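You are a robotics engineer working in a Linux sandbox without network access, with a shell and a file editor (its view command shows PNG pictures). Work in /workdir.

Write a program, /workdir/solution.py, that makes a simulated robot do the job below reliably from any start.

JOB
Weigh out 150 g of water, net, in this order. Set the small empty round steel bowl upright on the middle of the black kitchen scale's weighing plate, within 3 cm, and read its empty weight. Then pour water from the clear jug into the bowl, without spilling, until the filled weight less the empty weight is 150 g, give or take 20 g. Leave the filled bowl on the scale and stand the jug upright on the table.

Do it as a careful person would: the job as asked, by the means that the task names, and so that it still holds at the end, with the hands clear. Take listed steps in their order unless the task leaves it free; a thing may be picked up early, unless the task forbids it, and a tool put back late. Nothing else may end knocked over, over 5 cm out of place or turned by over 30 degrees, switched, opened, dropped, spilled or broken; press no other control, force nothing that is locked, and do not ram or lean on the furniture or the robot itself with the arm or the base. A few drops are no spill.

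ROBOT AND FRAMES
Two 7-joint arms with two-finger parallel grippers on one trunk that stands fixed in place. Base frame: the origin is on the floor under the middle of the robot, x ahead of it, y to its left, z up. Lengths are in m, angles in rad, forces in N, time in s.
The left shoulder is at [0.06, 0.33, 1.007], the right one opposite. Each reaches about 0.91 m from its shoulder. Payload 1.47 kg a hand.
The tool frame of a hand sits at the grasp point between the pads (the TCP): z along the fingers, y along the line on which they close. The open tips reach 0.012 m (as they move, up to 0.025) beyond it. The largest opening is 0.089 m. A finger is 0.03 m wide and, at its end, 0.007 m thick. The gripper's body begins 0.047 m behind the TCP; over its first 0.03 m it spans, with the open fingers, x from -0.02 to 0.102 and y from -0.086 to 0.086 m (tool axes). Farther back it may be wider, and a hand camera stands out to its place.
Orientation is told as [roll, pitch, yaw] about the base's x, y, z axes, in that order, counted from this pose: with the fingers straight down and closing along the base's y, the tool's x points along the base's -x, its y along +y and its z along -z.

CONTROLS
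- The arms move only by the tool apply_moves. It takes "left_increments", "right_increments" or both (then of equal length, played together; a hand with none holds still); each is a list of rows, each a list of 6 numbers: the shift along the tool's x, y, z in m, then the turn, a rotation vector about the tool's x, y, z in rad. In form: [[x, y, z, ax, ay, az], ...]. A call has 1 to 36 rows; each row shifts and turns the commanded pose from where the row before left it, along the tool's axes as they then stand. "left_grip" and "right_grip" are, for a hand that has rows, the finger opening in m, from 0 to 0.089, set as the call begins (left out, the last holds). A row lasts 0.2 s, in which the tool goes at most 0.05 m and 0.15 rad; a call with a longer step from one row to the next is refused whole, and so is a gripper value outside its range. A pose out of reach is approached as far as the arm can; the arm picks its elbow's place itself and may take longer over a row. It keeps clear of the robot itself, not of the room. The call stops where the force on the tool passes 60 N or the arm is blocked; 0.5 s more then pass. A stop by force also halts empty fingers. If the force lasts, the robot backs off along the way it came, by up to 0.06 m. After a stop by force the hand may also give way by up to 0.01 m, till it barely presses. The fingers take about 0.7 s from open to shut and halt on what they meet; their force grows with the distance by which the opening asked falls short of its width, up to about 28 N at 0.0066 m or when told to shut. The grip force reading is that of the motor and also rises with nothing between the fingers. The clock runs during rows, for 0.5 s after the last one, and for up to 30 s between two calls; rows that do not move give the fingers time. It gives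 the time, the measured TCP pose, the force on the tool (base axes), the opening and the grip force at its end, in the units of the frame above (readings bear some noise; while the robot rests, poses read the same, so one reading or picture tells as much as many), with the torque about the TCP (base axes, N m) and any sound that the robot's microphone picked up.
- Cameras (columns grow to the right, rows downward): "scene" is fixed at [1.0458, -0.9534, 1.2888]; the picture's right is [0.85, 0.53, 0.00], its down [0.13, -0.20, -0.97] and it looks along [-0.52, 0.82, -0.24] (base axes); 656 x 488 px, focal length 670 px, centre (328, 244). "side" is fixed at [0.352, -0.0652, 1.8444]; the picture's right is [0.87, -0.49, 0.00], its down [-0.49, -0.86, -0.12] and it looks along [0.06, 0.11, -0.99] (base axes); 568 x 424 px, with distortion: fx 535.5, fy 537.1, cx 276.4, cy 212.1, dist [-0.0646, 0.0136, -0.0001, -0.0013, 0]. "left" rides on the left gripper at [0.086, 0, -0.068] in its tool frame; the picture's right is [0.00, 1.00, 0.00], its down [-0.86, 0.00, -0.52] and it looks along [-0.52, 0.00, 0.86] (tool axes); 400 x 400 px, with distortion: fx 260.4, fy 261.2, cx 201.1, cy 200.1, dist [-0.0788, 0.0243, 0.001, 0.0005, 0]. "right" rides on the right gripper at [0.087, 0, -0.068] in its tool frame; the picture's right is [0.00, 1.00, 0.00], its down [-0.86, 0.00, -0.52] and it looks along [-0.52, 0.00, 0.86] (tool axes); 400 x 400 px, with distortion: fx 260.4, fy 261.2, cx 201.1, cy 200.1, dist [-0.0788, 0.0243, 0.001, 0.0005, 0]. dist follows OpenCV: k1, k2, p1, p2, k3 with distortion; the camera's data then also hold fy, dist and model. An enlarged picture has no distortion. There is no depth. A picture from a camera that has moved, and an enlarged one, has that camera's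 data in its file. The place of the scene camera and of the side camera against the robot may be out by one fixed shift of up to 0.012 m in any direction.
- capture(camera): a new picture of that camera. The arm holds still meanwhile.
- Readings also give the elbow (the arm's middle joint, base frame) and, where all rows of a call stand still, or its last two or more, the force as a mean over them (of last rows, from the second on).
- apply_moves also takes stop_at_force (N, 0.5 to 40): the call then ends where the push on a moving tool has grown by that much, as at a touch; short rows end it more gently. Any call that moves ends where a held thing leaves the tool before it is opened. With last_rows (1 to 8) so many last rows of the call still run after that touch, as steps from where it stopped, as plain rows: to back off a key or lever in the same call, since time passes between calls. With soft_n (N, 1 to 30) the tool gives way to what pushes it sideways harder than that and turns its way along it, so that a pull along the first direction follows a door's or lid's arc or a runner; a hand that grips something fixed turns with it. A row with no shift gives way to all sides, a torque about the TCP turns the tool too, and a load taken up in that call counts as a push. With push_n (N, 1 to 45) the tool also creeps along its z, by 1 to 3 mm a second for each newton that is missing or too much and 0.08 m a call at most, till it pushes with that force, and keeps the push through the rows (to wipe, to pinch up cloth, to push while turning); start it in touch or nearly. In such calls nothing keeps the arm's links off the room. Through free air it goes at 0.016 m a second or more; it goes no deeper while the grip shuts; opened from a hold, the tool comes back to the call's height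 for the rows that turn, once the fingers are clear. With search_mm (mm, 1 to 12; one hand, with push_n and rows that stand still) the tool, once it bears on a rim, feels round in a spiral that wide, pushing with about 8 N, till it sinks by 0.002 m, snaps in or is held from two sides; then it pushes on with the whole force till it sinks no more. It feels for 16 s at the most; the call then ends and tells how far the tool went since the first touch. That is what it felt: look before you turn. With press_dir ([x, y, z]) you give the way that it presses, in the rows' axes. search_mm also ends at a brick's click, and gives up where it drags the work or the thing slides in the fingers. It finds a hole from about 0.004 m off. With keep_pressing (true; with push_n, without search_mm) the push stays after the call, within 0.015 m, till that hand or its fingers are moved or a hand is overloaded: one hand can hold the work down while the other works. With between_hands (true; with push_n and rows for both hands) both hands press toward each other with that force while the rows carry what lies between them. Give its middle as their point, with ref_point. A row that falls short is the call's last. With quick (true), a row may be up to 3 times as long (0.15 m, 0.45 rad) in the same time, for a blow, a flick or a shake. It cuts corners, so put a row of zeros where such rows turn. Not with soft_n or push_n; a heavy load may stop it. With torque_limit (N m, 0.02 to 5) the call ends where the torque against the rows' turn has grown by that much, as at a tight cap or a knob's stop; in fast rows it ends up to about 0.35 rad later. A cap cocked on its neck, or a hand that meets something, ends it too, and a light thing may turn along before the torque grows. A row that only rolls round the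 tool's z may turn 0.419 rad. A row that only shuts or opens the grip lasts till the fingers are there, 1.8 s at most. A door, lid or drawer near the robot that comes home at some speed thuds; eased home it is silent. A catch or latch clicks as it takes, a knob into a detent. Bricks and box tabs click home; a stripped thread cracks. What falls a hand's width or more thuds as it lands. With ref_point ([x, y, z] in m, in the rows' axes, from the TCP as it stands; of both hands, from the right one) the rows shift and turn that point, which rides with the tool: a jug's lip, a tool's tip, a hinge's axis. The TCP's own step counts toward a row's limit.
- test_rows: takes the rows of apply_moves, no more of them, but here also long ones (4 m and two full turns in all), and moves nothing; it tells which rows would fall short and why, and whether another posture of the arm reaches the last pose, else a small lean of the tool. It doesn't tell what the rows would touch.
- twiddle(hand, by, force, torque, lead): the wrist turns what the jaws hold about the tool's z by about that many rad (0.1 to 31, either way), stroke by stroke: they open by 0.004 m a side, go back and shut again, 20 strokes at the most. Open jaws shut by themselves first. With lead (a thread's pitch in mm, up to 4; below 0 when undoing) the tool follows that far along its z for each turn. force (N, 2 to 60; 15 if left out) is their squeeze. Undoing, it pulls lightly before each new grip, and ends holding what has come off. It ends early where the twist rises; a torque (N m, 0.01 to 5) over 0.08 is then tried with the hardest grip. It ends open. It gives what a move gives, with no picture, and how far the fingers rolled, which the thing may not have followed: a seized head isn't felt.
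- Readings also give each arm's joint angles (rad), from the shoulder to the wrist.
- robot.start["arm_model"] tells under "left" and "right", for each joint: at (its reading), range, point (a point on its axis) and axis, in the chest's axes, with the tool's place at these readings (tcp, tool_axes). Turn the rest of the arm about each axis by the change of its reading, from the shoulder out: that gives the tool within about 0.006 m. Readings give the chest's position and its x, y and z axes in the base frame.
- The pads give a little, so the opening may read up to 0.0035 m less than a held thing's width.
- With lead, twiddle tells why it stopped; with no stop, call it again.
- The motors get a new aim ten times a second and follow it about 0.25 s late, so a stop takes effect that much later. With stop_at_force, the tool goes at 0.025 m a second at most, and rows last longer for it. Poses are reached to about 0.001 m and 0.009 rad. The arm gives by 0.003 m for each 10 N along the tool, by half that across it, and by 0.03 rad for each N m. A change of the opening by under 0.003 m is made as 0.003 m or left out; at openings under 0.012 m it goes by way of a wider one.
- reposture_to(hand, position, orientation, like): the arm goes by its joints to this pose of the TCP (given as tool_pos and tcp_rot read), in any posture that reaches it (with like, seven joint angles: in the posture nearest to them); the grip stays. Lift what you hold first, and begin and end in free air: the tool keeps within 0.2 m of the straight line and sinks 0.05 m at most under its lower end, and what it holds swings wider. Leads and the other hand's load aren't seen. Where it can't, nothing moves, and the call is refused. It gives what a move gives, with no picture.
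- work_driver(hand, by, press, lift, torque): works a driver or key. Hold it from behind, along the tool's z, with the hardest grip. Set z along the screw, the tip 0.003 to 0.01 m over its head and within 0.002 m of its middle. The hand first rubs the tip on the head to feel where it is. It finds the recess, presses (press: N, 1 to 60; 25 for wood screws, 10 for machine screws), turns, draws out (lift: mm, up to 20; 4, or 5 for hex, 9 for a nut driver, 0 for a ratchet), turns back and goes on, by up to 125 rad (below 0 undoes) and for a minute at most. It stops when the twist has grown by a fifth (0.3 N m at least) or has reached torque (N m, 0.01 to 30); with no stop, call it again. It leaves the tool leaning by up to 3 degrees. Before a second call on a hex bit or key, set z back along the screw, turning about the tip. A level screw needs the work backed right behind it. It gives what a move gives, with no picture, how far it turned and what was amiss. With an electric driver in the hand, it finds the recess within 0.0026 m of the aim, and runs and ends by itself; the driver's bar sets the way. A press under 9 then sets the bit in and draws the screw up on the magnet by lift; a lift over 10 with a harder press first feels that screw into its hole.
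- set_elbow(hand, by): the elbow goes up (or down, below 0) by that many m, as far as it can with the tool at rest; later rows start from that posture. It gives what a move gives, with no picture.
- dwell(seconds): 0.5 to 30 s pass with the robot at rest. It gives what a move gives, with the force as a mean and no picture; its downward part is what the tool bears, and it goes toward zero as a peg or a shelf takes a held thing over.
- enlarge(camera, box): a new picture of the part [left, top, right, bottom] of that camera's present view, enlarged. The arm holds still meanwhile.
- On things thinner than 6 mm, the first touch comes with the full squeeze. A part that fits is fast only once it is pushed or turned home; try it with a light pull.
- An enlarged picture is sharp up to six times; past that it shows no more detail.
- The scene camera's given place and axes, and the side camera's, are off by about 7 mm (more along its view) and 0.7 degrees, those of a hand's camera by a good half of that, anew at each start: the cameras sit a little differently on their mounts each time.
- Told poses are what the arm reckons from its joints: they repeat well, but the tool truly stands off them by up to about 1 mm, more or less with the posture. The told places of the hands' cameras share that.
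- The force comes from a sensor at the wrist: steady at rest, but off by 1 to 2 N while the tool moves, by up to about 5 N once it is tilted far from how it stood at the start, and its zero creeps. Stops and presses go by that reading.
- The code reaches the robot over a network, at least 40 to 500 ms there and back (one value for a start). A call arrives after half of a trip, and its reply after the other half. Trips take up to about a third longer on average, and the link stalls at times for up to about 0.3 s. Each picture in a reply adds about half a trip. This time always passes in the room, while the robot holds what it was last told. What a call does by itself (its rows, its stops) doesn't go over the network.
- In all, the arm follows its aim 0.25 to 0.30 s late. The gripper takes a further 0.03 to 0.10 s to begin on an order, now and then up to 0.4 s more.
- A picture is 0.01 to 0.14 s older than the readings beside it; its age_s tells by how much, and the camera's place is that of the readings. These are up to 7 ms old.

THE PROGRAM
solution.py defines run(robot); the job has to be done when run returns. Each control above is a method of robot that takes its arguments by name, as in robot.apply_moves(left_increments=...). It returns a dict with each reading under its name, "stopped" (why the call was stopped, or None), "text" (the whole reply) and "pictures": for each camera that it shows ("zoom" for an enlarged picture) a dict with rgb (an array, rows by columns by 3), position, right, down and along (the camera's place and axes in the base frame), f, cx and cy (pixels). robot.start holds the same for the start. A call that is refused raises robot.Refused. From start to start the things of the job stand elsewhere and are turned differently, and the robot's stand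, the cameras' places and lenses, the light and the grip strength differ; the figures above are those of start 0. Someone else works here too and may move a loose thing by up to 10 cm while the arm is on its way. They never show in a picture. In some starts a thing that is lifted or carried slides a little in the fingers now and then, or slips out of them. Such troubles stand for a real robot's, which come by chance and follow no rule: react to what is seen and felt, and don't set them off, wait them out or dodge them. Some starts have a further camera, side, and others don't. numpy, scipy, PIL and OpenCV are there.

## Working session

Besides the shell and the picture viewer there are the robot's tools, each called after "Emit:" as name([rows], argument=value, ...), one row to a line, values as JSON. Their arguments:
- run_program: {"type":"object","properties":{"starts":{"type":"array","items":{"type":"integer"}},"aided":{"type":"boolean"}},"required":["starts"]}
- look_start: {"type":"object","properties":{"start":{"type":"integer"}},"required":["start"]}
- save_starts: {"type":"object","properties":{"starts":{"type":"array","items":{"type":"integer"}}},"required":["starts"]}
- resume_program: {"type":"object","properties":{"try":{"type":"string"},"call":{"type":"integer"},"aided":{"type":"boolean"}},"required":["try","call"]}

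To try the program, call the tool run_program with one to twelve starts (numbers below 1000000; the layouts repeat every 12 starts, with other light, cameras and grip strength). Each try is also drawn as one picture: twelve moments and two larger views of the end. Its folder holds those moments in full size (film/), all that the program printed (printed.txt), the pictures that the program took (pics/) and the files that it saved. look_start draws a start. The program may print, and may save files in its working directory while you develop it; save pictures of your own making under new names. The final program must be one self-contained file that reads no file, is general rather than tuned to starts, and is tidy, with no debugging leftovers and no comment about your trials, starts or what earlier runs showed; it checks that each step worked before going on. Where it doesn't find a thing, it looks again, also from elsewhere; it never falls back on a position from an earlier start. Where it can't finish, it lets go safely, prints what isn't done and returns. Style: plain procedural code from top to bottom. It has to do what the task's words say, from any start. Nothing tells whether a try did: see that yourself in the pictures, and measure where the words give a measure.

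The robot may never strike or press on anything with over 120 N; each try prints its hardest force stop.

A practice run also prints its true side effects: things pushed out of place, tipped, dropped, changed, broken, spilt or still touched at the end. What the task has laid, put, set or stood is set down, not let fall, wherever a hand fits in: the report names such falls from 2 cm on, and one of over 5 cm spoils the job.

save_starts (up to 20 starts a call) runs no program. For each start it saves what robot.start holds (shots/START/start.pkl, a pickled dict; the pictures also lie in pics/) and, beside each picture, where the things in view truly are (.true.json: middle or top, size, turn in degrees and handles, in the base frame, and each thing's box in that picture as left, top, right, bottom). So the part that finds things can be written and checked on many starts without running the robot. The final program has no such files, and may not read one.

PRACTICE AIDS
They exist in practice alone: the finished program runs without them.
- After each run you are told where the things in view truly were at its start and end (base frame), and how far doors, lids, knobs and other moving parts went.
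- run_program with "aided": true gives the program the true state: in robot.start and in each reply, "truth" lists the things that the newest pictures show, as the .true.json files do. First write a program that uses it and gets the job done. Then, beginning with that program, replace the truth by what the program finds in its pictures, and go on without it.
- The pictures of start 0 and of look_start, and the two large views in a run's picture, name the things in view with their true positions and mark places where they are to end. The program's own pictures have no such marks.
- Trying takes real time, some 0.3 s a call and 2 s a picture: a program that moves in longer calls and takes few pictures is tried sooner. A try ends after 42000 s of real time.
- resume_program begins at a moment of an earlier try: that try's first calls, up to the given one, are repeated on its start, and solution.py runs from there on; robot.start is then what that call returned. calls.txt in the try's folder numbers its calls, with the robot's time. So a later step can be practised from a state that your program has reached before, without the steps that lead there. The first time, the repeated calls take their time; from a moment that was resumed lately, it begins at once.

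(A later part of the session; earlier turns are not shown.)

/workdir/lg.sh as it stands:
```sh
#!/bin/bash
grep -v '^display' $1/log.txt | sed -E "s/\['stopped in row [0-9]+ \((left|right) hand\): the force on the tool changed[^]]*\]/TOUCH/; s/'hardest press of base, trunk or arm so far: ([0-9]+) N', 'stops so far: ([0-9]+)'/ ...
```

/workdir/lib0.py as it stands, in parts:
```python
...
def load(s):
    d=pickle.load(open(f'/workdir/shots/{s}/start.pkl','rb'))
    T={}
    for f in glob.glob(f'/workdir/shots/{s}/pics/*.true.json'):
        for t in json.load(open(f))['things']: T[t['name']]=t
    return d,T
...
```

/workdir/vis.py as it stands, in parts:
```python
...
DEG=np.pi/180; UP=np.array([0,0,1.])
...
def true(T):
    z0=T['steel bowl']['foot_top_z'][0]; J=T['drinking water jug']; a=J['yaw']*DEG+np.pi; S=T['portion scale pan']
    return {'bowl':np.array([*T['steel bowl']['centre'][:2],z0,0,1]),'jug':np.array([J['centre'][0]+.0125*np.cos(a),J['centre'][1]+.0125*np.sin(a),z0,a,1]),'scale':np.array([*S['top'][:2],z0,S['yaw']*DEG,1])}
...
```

View /workdir/v/a.png

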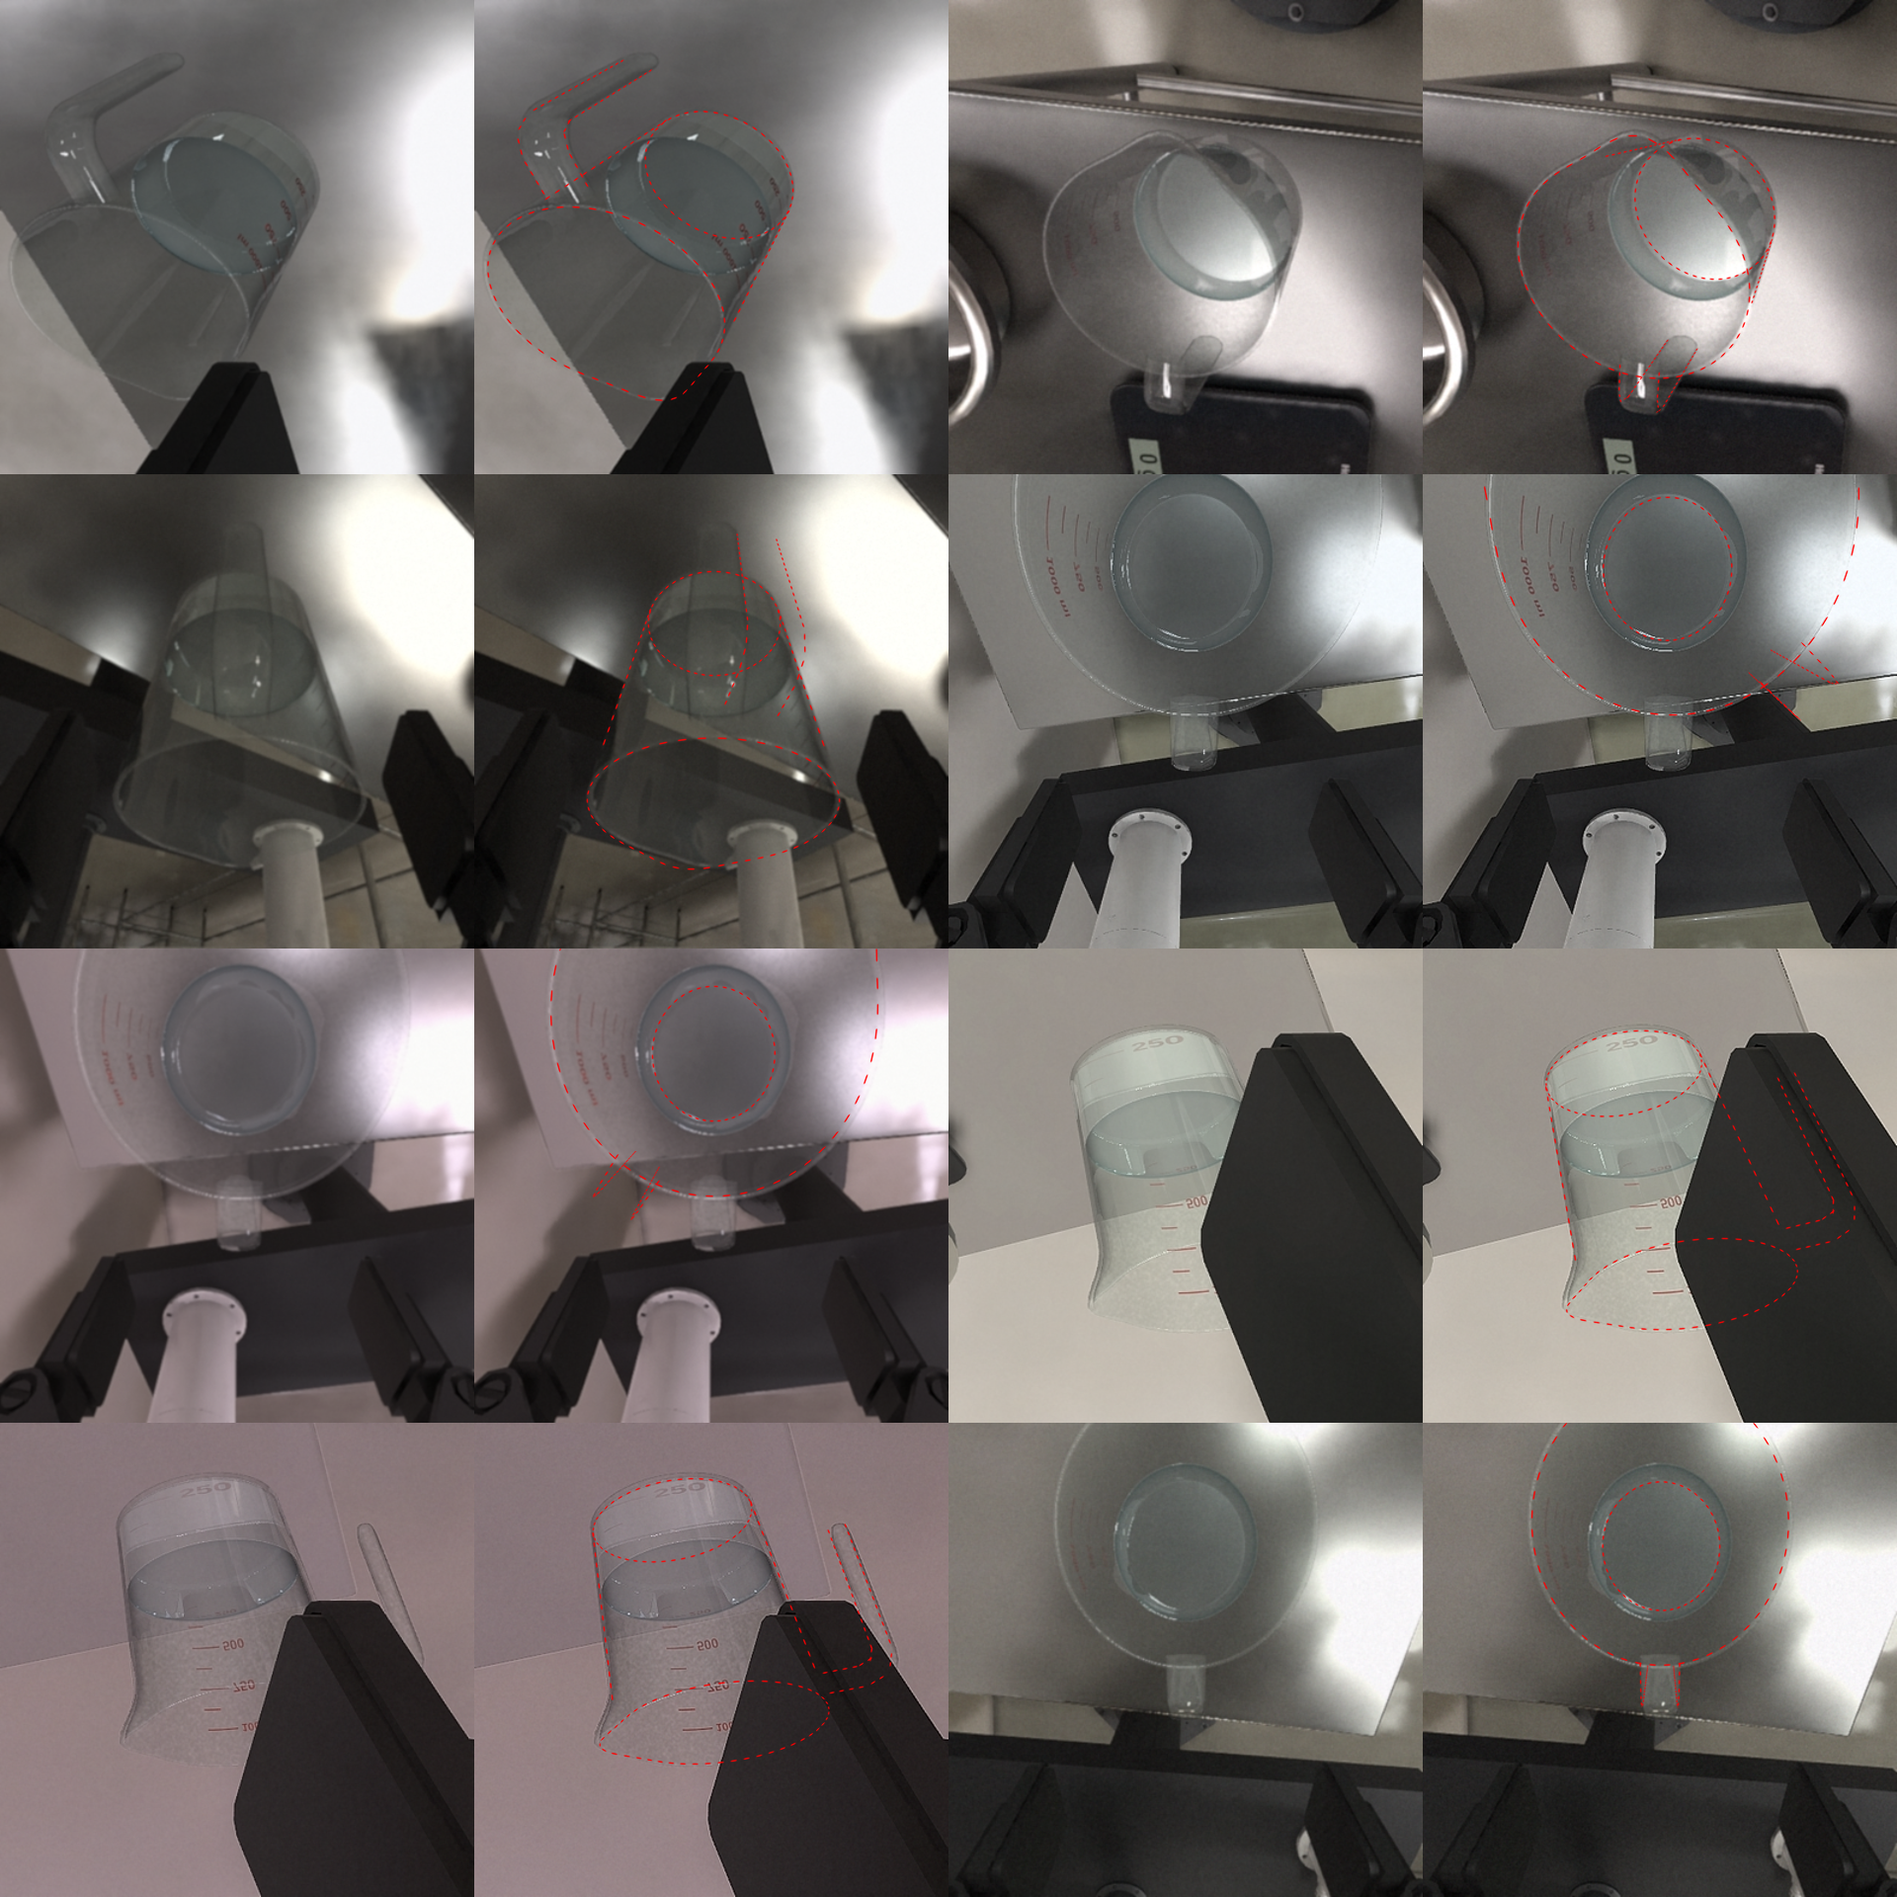

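```bash
cd /workdir
for s in 11 4; do echo == $s; ./lg.sh runs/013_start$s | tail -48 | grep -v POUR | cut -c1-210; done
```

```text
== 11
l 188.7 [.406,-.066,.962] F [-.4,.2,-4.7] gap .0211 q [1.2,.1,-.4,1.9,-.1,1.0,1.0] e0.25 [PRESS70-10] < jug [.464,-.062,.909] foot .836 yaw -175.0 tilt 0>
l 189.9 [.405,-.066,.962] F [-.3,.2,-4.8] gap .0211 q [1.3,.1,-.4,1.9,-.1,1.0,1.0] e0.25 [PRESS70-10] 
l 192.7 [.405,-.067,.947] F [.0,.3,-2.5] gap .0211 q [1.2,.2,-.4,1.9,-.1,1.0,1.0] e0.25 [PRESS70-10,'stopped in row 11 (left hand): the force on the tool changed by as much as was asked; the '] < jug [.465,-.06
l 193.9 [.406,-.066,.948] F [-.3,.2,.1] gap .0552 q [1.2,.2,-.4,1.9,-.1,1.0,1.0] e0.25 [PRESS70-10] < jug [.465,-.062,.895] foot .822 yaw -175.0 tilt 0>
l 196.2 [.394,-.068,1.047] F [-.1,.1,.0] gap .0552 q [1.2,.1,-.3,1.7,-.1,1.2,1.0] e0.27 [PRESS70-10] 
l 197.4 [.394,-.068,1.048] F [-.1,.2,.1] gap .0888 q [1.2,.1,-.3,1.7,-.1,1.2,1.0] e0.27 [PRESS70-10] 
l 202.5 [.38,-.021,1.055] F [-.3,-.1,.2] gap .0888 q [1.1,-.0,-.3,1.8,-.0,1.3,-1.3] e0.30 [PRESS70-10] 
l 203.7 [.38,-.021,1.055] F [-.3,.0,.4] gap .034 q [1.1,-.0,-.3,1.8,-.0,1.3,-1.3] e0.30 [PRESS70-10] 
l 207.6 [.381,-.022,1.036] F [-2.0,3.5,-.8] gap .034 q [1.5,-.4,-1.1,2.6,1.9,1.0,-2.6] e0.41 [PRESS70-10] 
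l 210.2 [.381,-.021,.924] F [-1.9,3.2,-.9] gap .034 q [1.5,.4,-1.1,2.6,2.2,1.8,-2.7] e0.20 [PRESS70-10] 
l 213.3 [.384,-.066,.928] F [-2.2,3.6,-.8] gap .0336 q [1.5,.4,-1.0,2.6,2.3,1.7,-2.7] e0.19 [PRESS70-10] 
l 214.5 [.384,-.066,.928] F [-1.3,3.3,-.6] gap .0108 q [1.5,.4,-1.0,2.6,2.3,1.7,-2.7] e0.19 [PRESS70-10] 
r 218.0 [.626,-.03,1.126] F [-.3,.1,-.2] gap .0888 q [.3,.8,.4,.5,-.1,1.8,2.3] e-.24 [PRESS70-10] 
l 219.8 [.385,-.066,.967] F [-2.0,3.2,-5.8] gap .0112 q [1.7,.2,-1.2,2.6,2.2,1.5,-2.6] e0.24 [PRESS70-10] < jug [.464,-.064,.931] foot .855 yaw -175.0 tilt 2>
l 223.3 [.449,.082,.967] F [-1.7,3.9,-5.4] gap .0097 q [1.0,-.2,-.6,2.9,2.7,1.1,-3.1] e0.36 [PRESS70-10] < jug [.509,.134,.935] foot .854 yaw -139.0 tilt 6>
weight 6.1000000000000005
l 227.2 [.518,.151,1.049] F [-1.7,3.7,-5.1] gap .0097 q [1.0,-.4,-.8,2.6,2.4,.8,-2.1] e0.42 [PRESS70-10] <bowl [.654,.284,.881] foot .84 yaw -65.0 tilt 0> < jug [.549,.175,.973] foot .86 yaw -140.0 tilt 44>
l 229.2 [.521,.154,1.052] F [-1.6,3.8,-5.5] gap .0097 q [1.0,-.4,-.8,2.6,2.3,.8,-2.1] e0.43 [PRESS70-10] < jug [.549,.174,.974] foot .86 yaw -141.0 tilt 48>
l 231.5 [.525,.158,1.056] F [-1.8,3.9,-5.4] gap .0097 q [1.0,-.4,-.8,2.6,2.3,.8,-2.0] e0.43 [PRESS70-10] < jug [.551,.175,.976] foot .862 yaw -142.0 tilt 50>
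l 233.8 [.528,.162,1.059] F [-1.6,3.7,-5.6] gap .0097 q [1.0,-.4,-.8,2.6,2.3,.7,-1.9] e0.43 [PRESS70-10] < jug [.55,.177,.977] foot .864 yaw -142.0 tilt 53>
l 236.0 [.533,.166,1.062] F [-1.7,3.7,-5.3] gap .0097 q [1.0,-.4,-.8,2.6,2.3,.7,-1.9] e0.43 [PRESS70-10] < jug [.552,.177,.98] foot .867 yaw -143.0 tilt 56>
l 238.3 [.535,.168,1.064] F [-1.8,3.8,-5.3] gap .0097 q [1.0,-.4,-.8,2.6,2.3,.7,-1.8] e0.43 [PRESS70-10] < jug [.552,.178,.981] foot .868 yaw -143.0 tilt 58>
l 240.6 [.538,.171,1.067] F [-1.6,3.7,-5.2] gap .0097 q [1.0,-.5,-.9,2.6,2.3,.7,-1.8] e0.44 [PRESS70-10] < jug [.553,.179,.983] foot .871 yaw -143.0 tilt 60>
l 242.8 [.541,.175,1.069] F [-1.9,3.8,-4.9] gap .0097 q [1.0,-.5,-.9,2.6,2.2,.7,-1.7] e0.44 [PRESS70-10] < jug [.554,.18,.985] foot .873 yaw -144.0 tilt 62>
l 245.1 [.544,.177,1.07] F [-2.0,3.8,-4.7] gap .0097 q [1.0,-.5,-.9,2.6,2.2,.7,-1.7] e0.44 [PRESS70-10] < jug [.555,.18,.986] foot .874 yaw -145.0 tilt 64>
l 247.4 [.546,.179,1.072] F [-1.9,3.8,-4.1] gap .0097 q [1.0,-.4,-.9,2.5,2.2,.7,-1.7] e0.44 [PRESS70-10] < jug [.556,.182,.987] foot .876 yaw -145.0 tilt 65>
l 249.7 [.546,.179,1.072] F [-1.9,3.8,-3.9] gap .0097 q [1.0,-.4,-.9,2.5,2.2,.7,-1.7] e0.44 [PRESS70-10] < jug [.556,.181,.987] foot .876 yaw -145.0 tilt 66>
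l 251.6 [.525,.159,1.056] F [-1.8,4.0,-3.9] gap .0097 q [1.0,-.4,-.8,2.6,2.3,.8,-2.0] e0.43 [PRESS70-10] < jug [.549,.176,.976] foot .863 yaw -142.0 tilt 51>
l 255.1 [.516,.149,1.046] F [-1.9,3.9,-3.8] gap .0097 q [1.0,-.4,-.8,2.6,2.4,.8,-2.2] e0.42 [PRESS70-10] < jug [.549,.174,.971] foot .858 yaw -140.0 tilt 42>
l 258.3 [.451,.082,.966] F [-1.8,4.0,-4.0] gap .0097 q [.9,-.2,-.6,2.9,2.7,1.1,-3.1] e0.36 [PRESS70-10] < jug [.51,.135,.935] foot .854 yaw -139.0 tilt 6>
l 261.2 [.384,-.067,.952] F [-2.0,3.3,-4.3] gap .0097 q [1.0,.2,-.5,2.6,2.2,1.4,-2.7] e0.27 [PRESS70-10] < jug [.464,-.065,.92] foot .834 yaw -179.0 tilt 9>
l 264.1 [.385,-.066,.933] F [-1.7,3.4,-3.6] gap .0097 q [1.0,.2,-.5,2.5,2.2,1.5,-2.8] e0.25 [PRESS70-10,'stopped in row 11 (left hand): the force on the tool changed by as much as was asked; the '] < jug [.464,
l 265.1 [.385,-.066,.933] F [-2.0,3.4,-.9] gap .0344 q [1.0,.2,-.5,2.5,2.2,1.5,-2.8] e0.25 [PRESS70-10] < jug [.468,-.062,.895] foot .822 yaw -178.0 tilt 0>
l 267.2 [.38,-.016,.931] F [-2.0,3.4,-.7] gap .0344 q [1.0,.2,-.6,2.6,2.0,1.5,-2.8] e0.27 [PRESS70-10] 
l 269.1 [.38,-.016,1.051] F [-2.0,3.1,-1.1] gap .0344 q [1.0,-.3,-.5,2.6,1.9,1.2,-2.5] e0.37 [PRESS70-10] 
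l 275.7 [.341,.17,1.19] F [-.3,.0,.1] gap .0344 q [.9,-.4,-.2,1.8,-.1,1.8,-2.5] e0.40 [PRESS70-10] 
l 277.0 [.341,.17,1.189] F [-.3,-.2,.1] gap .0888 q [.9,-.4,-.2,1.8,-.1,1.8,-2.5] e0.40 [PRESS70-10] 
== 4
l 135.7 [.373,-.067,.943] F [-.1,-.3,.2] gap .0553 q [.3,.1,.7,2.0,-.2,1.0,1.2] e0.28 
l 138.2 [.361,-.068,1.044] F [-.1,-.2,.0] gap .0553 q [.3,.0,.7,1.8,-.1,1.2,1.1] e0.29 
l 139.7 [.361,-.068,1.044] F [-.1,-.2,.0] gap .0889 q [.3,.0,.7,1.8,-.1,1.2,1.1] e0.29 
l 141.5 [.361,-.068,1.049] F [-.2,-.3,.0] gap .0889 q [.3,.0,.7,1.8,-.1,1.3,1.1] e0.29 
l 146.6 [.346,-.02,1.052] F [-.1,-.4,.1] gap .0889 q [.3,-.1,.5,1.9,.1,1.3,-1.3] e0.30 
l 148.1 [.346,-.02,1.052] F [.0,-.3,.1] gap .0339 q [.3,-.1,.5,1.9,.1,1.3,-1.3] e0.30 
l 152.1 [.347,-.02,1.031] F [.8,-.8,.0] gap .0339 q [.4,-.3,.0,2.7,2.0,1.3,-2.5] e0.34 
l 155.5 [.346,-.02,.921] F [.8,-.7,-.3] gap .0339 q [.4,.1,.0,2.7,2.1,1.5,-2.9] e0.30 
l 158.6 [.351,-.065,.922] F [.3,.3,.2] gap .0339 q [.5,.2,.1,2.6,2.2,1.4,-2.9] e0.28 
l 160.0 [.351,-.065,.922] F [1.9,-1.0,.0] gap .0109 q [.5,.2,.1,2.6,2.2,1.4,-2.9] e0.28 
r 163.2 [.575,-.142,1.122] F [.5,-.5,.4] gap .0889 q [-.1,.2,.4,1.4,.1,1.5,2.2] e-.32 
l 165.5 [.35,-.065,.963] F [.8,-.5,-5.5] gap .0109 q [.5,.0,.1,2.6,2.2,1.3,-2.8] e0.30 < jug [.43,-.063,.928] foot .852 yaw -175.0 tilt 2>
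l 168.3 [.408,.003,.963] F [.4,-.8,-5.5] gap .0112 q [.5,-.1,.1,2.8,2.7,1.2,-2.9] e0.32 < jug [.477,.043,.928] foot .852 yaw -146.0 tilt 2>
weight 5.6
l 172.4 [.491,.057,1.045] F [.2,-1.0,-4.8] gap .0109 q [.4,-.2,-.1,2.6,2.4,1.0,-1.9] e0.34 <bowl [.65,.16,.876] foot .836 yaw -98.0 tilt 0> < jug [.524,.073,.966] foot .854 yaw -146.0 tilt 44>
l 174.6 [.493,.059,1.048] F [.6,-.8,-5.5] gap .0109 q [.4,-.2,-.1,2.6,2.4,1.0,-1.9] e0.34 < jug [.522,.072,.967] foot .854 yaw -147.0 tilt 47>
l 177.4 [.498,.063,1.052] F [.3,-.7,-5.5] gap .0109 q [.4,-.2,-.1,2.6,2.3,1.0,-1.8] e0.34 < jug [.523,.074,.969] foot .856 yaw -146.0 tilt 50>
l 180.2 [.501,.064,1.055] F [.5,-.8,-5.5] gap .0109 q [.4,-.2,-.1,2.6,2.3,1.0,-1.7] e0.34 < jug [.524,.073,.972] foot .859 yaw -146.0 tilt 52>
l 183.1 [.506,.068,1.058] F [.3,-.9,-5.4] gap .0109 q [.4,-.2,-.1,2.6,2.3,1.0,-1.7] e0.34 < jug [.526,.076,.974] foot .861 yaw -146.0 tilt 55>
l 185.8 [.512,.071,1.062] F [.4,-.8,-5.5] gap .0109 q [.4,-.2,-.1,2.6,2.3,1.0,-1.6] e0.34 < jug [.53,.077,.977] foot .865 yaw -146.0 tilt 57>
l 188.5 [.515,.074,1.064] F [.3,-1.0,-5.0] gap .0109 q [.4,-.2,-.1,2.6,2.3,1.0,-1.6] e0.34 < jug [.529,.078,.978] foot .866 yaw -147.0 tilt 59>
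l 191.1 [.518,.076,1.066] F [.5,-1.0,-5.0] gap .0109 q [.4,-.2,-.1,2.5,2.3,1.0,-1.5] e0.34 < jug [.531,.078,.98] foot .869 yaw -146.0 tilt 61>
l 193.8 [.522,.078,1.068] F [.4,-.7,-4.5] gap .0109 q [.4,-.2,-.1,2.5,2.3,1.0,-1.5] e0.34 < jug [.532,.078,.982] foot .871 yaw -146.0 tilt 63>
l 196.6 [.524,.08,1.069] F [.5,-.7,-4.3] gap .0109 q [.4,-.2,-.1,2.5,2.2,1.0,-1.4] e0.34 < jug [.532,.08,.982] foot .872 yaw -147.0 tilt 64>
l 199.3 [.527,.082,1.07] F [.6,-.9,-4.0] gap .0109 q [.4,-.2,-.1,2.5,2.3,1.0,-1.4] e0.34 < jug [.533,.08,.983] foot .874 yaw -146.0 tilt 65>
l 202.0 [.527,.082,1.07] F [.5,-.9,-3.8] gap .0109 q [.4,-.2,-.1,2.5,2.3,1.0,-1.4] e0.34 
l 204.4 [.501,.065,1.055] F [.7,-1.1,-3.5] gap .0109 q [.4,-.2,-.1,2.6,2.3,1.0,-1.7] e0.34 < jug [.525,.075,.972] foot .859 yaw -147.0 tilt 51>
l 211.3 [.488,.055,1.042] F [.2,-1.3,-3.1] gap .0109 q [.4,-.2,-.1,2.6,2.4,1.0,-2.0] e0.34 < jug [.524,.074,.965] foot .854 yaw -146.0 tilt 40>
l 214.8 [.409,.003,.964] F [.8,-1.1,-3.6] gap .0109 q [.4,-.1,.1,2.8,2.7,1.2,-2.9] e0.32 < jug [.478,.043,.93] foot .855 yaw -146.0 tilt 1>
l 217.1 [.35,-.064,.947] F [.9,-.6,-3.8] gap .0109 q [.4,.1,.1,2.6,2.2,1.3,-2.8] e0.29 < jug [.43,-.062,.913] foot .838 yaw -175.0 tilt 1>
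l 220.7 [.35,-.065,.922] F [.3,-.7,-.9] gap .0109 q [.4,.2,.1,2.6,2.2,1.4,-2.9] e0.28 TOUCH < jug [.431,-.063,.89] foot .818 yaw -175.0 tilt 0>
l 222.1 [.35,-.064,.922] F [.8,-.8,-.4] gap .0339 q [.4,.2,.1,2.6,2.2,1.4,-2.9] e0.28 
l 224.6 [.346,-.014,.921] F [.7,-.6,-.4] gap .0339 q [.3,.1,.0,2.7,2.0,1.5,-2.9] e0.30 
l 226.8 [.346,-.014,1.05] F [.8,-.7,-.5] gap .0339 q [.4,-.3,.1,2.7,2.0,1.3,-2.5] e0.34 
l 234.6 [.341,.17,1.189] F [.2,-.6,-.1] gap .0339 q [.3,-.4,.1,1.8,.1,1.8,-2.7] e0.35 
l 236.0 [.341,.17,1.189] F [.0,-.6,.0] gap .0889 q [.3,-.4,.1,1.8,.1,1.8,-2.7] e0.35 
```

```bash
cd /workdir && python3 - <<'E'
from vis import *
for s in range(12):
    d,T=load(s); t=true(T)
    print(s,'pan',t['scale'][:2].round(3),round(t['scale'][3]/DEG),'bowl',t['bowl'][:2].round(3),'jug',t['jug'][:2].round(3),round(t['jug'][3]/DEG),'jug-pan %.3f'%np.linalg.norm(t['jug'][:2]-t['scale'][:2]),'handle-pan %.3f'%np.linalg.norm(t['jug'][:2]-.1*np.array([np.cos(t['jug'][3]),np.sin(t['jug'][3])])-t['scale'][:2]))
print([ (np.round(j['range'],2).tolist()) for j in d['arm_model']['left']['joints']] if 'joints' in d['arm_model']['left'] else d['arm_model']['left'].keys())
for s in (12,24,1000,31337): print(s,{k:v[[0,1,3]].round(3).tolist() for k,v in true(load(s)[1]).items()})
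E
```

```text
0 pan [0.582 0.127] 5 bowl [ 0.562 -0.163] jug [0.363 0.119] 167 jug-pan 0.219 handle-pan 0.126
1 pan [0.681 0.15 ] -3 bowl [ 0.637 -0.142] jug [0.403 0.053] 111 jug-pan 0.295 handle-pan 0.309
2 pan [0.629 0.156] 5 bowl [ 0.429 -0.094] jug [0.447 0.112] 279 jug-pan 0.187 handle-pan 0.205
3 pan [0.701 0.043] -6 bowl [ 0.581 -0.273] jug [0.466 0.05 ] 214 jug-pan 0.235 handle-pan 0.165
4 pan [0.634 0.154] -2 bowl [ 0.463 -0.089] jug [0.407 0.209] 350 jug-pan 0.233 handle-pan 0.333
5 pan [0.679 0.041] -3 bowl [ 0.541 -0.253] jug [ 0.478 -0.022] 46 jug-pan 0.211 handle-pan 0.303
6 pan [0.641 0.247] 5 bowl [ 0.561 -0.165] jug [0.41  0.284] 183 jug-pan 0.234 handle-pan 0.138
7 pan [0.64  0.084] -4 bowl [ 0.624 -0.151] jug [0.398 0.207] 171 jug-pan 0.272 handle-pan 0.179
8 pan [0.648 0.18 ] 5 bowl [ 0.522 -0.128] jug [0.476 0.151] 98 jug-pan 0.174 handle-pan 0.203
9 pan [0.59  0.041] -5 bowl [ 0.411 -0.21 ] jug [0.36  0.042] 166 jug-pan 0.230 handle-pan 0.135
10 pan [0.663 0.13 ] -4 bowl [ 0.526 -0.224] jug [0.408 0.216] 350 jug-pan 0.269 handle-pan 0.368
11 pan [0.643 0.272] 6 bowl [ 0.649 -0.062] jug [0.477 0.139] 281 jug-pan 0.213 handle-pan 0.188
dict_keys(['at', 'range', 'point', 'axis', 'slides', 'tcp', 'tool_axes'])
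12 {'bowl': [0.562, -0.163, 0.0], 'jug': [0.363, 0.119, 2.915], 'scale': [0.582, 0.127, 0.087]}
24 {'bowl': [0.562, -0.163, 0.0], 'jug': [0.363, 0.119, 2.915], 'scale': [0.582, 0.127, 0.087]}
1000 {'bowl': [0.463, -0.089, 0.0], 'jug': [0.407, 0.209, 6.109], 'scale': [0.634, 0.154, -0.035]}
31337 {'bowl': [0.541, -0.253, 0.0], 'jug': [0.478, -0.022, 0.803], 'scale': [0.679, 0.041, -0.052]}
```

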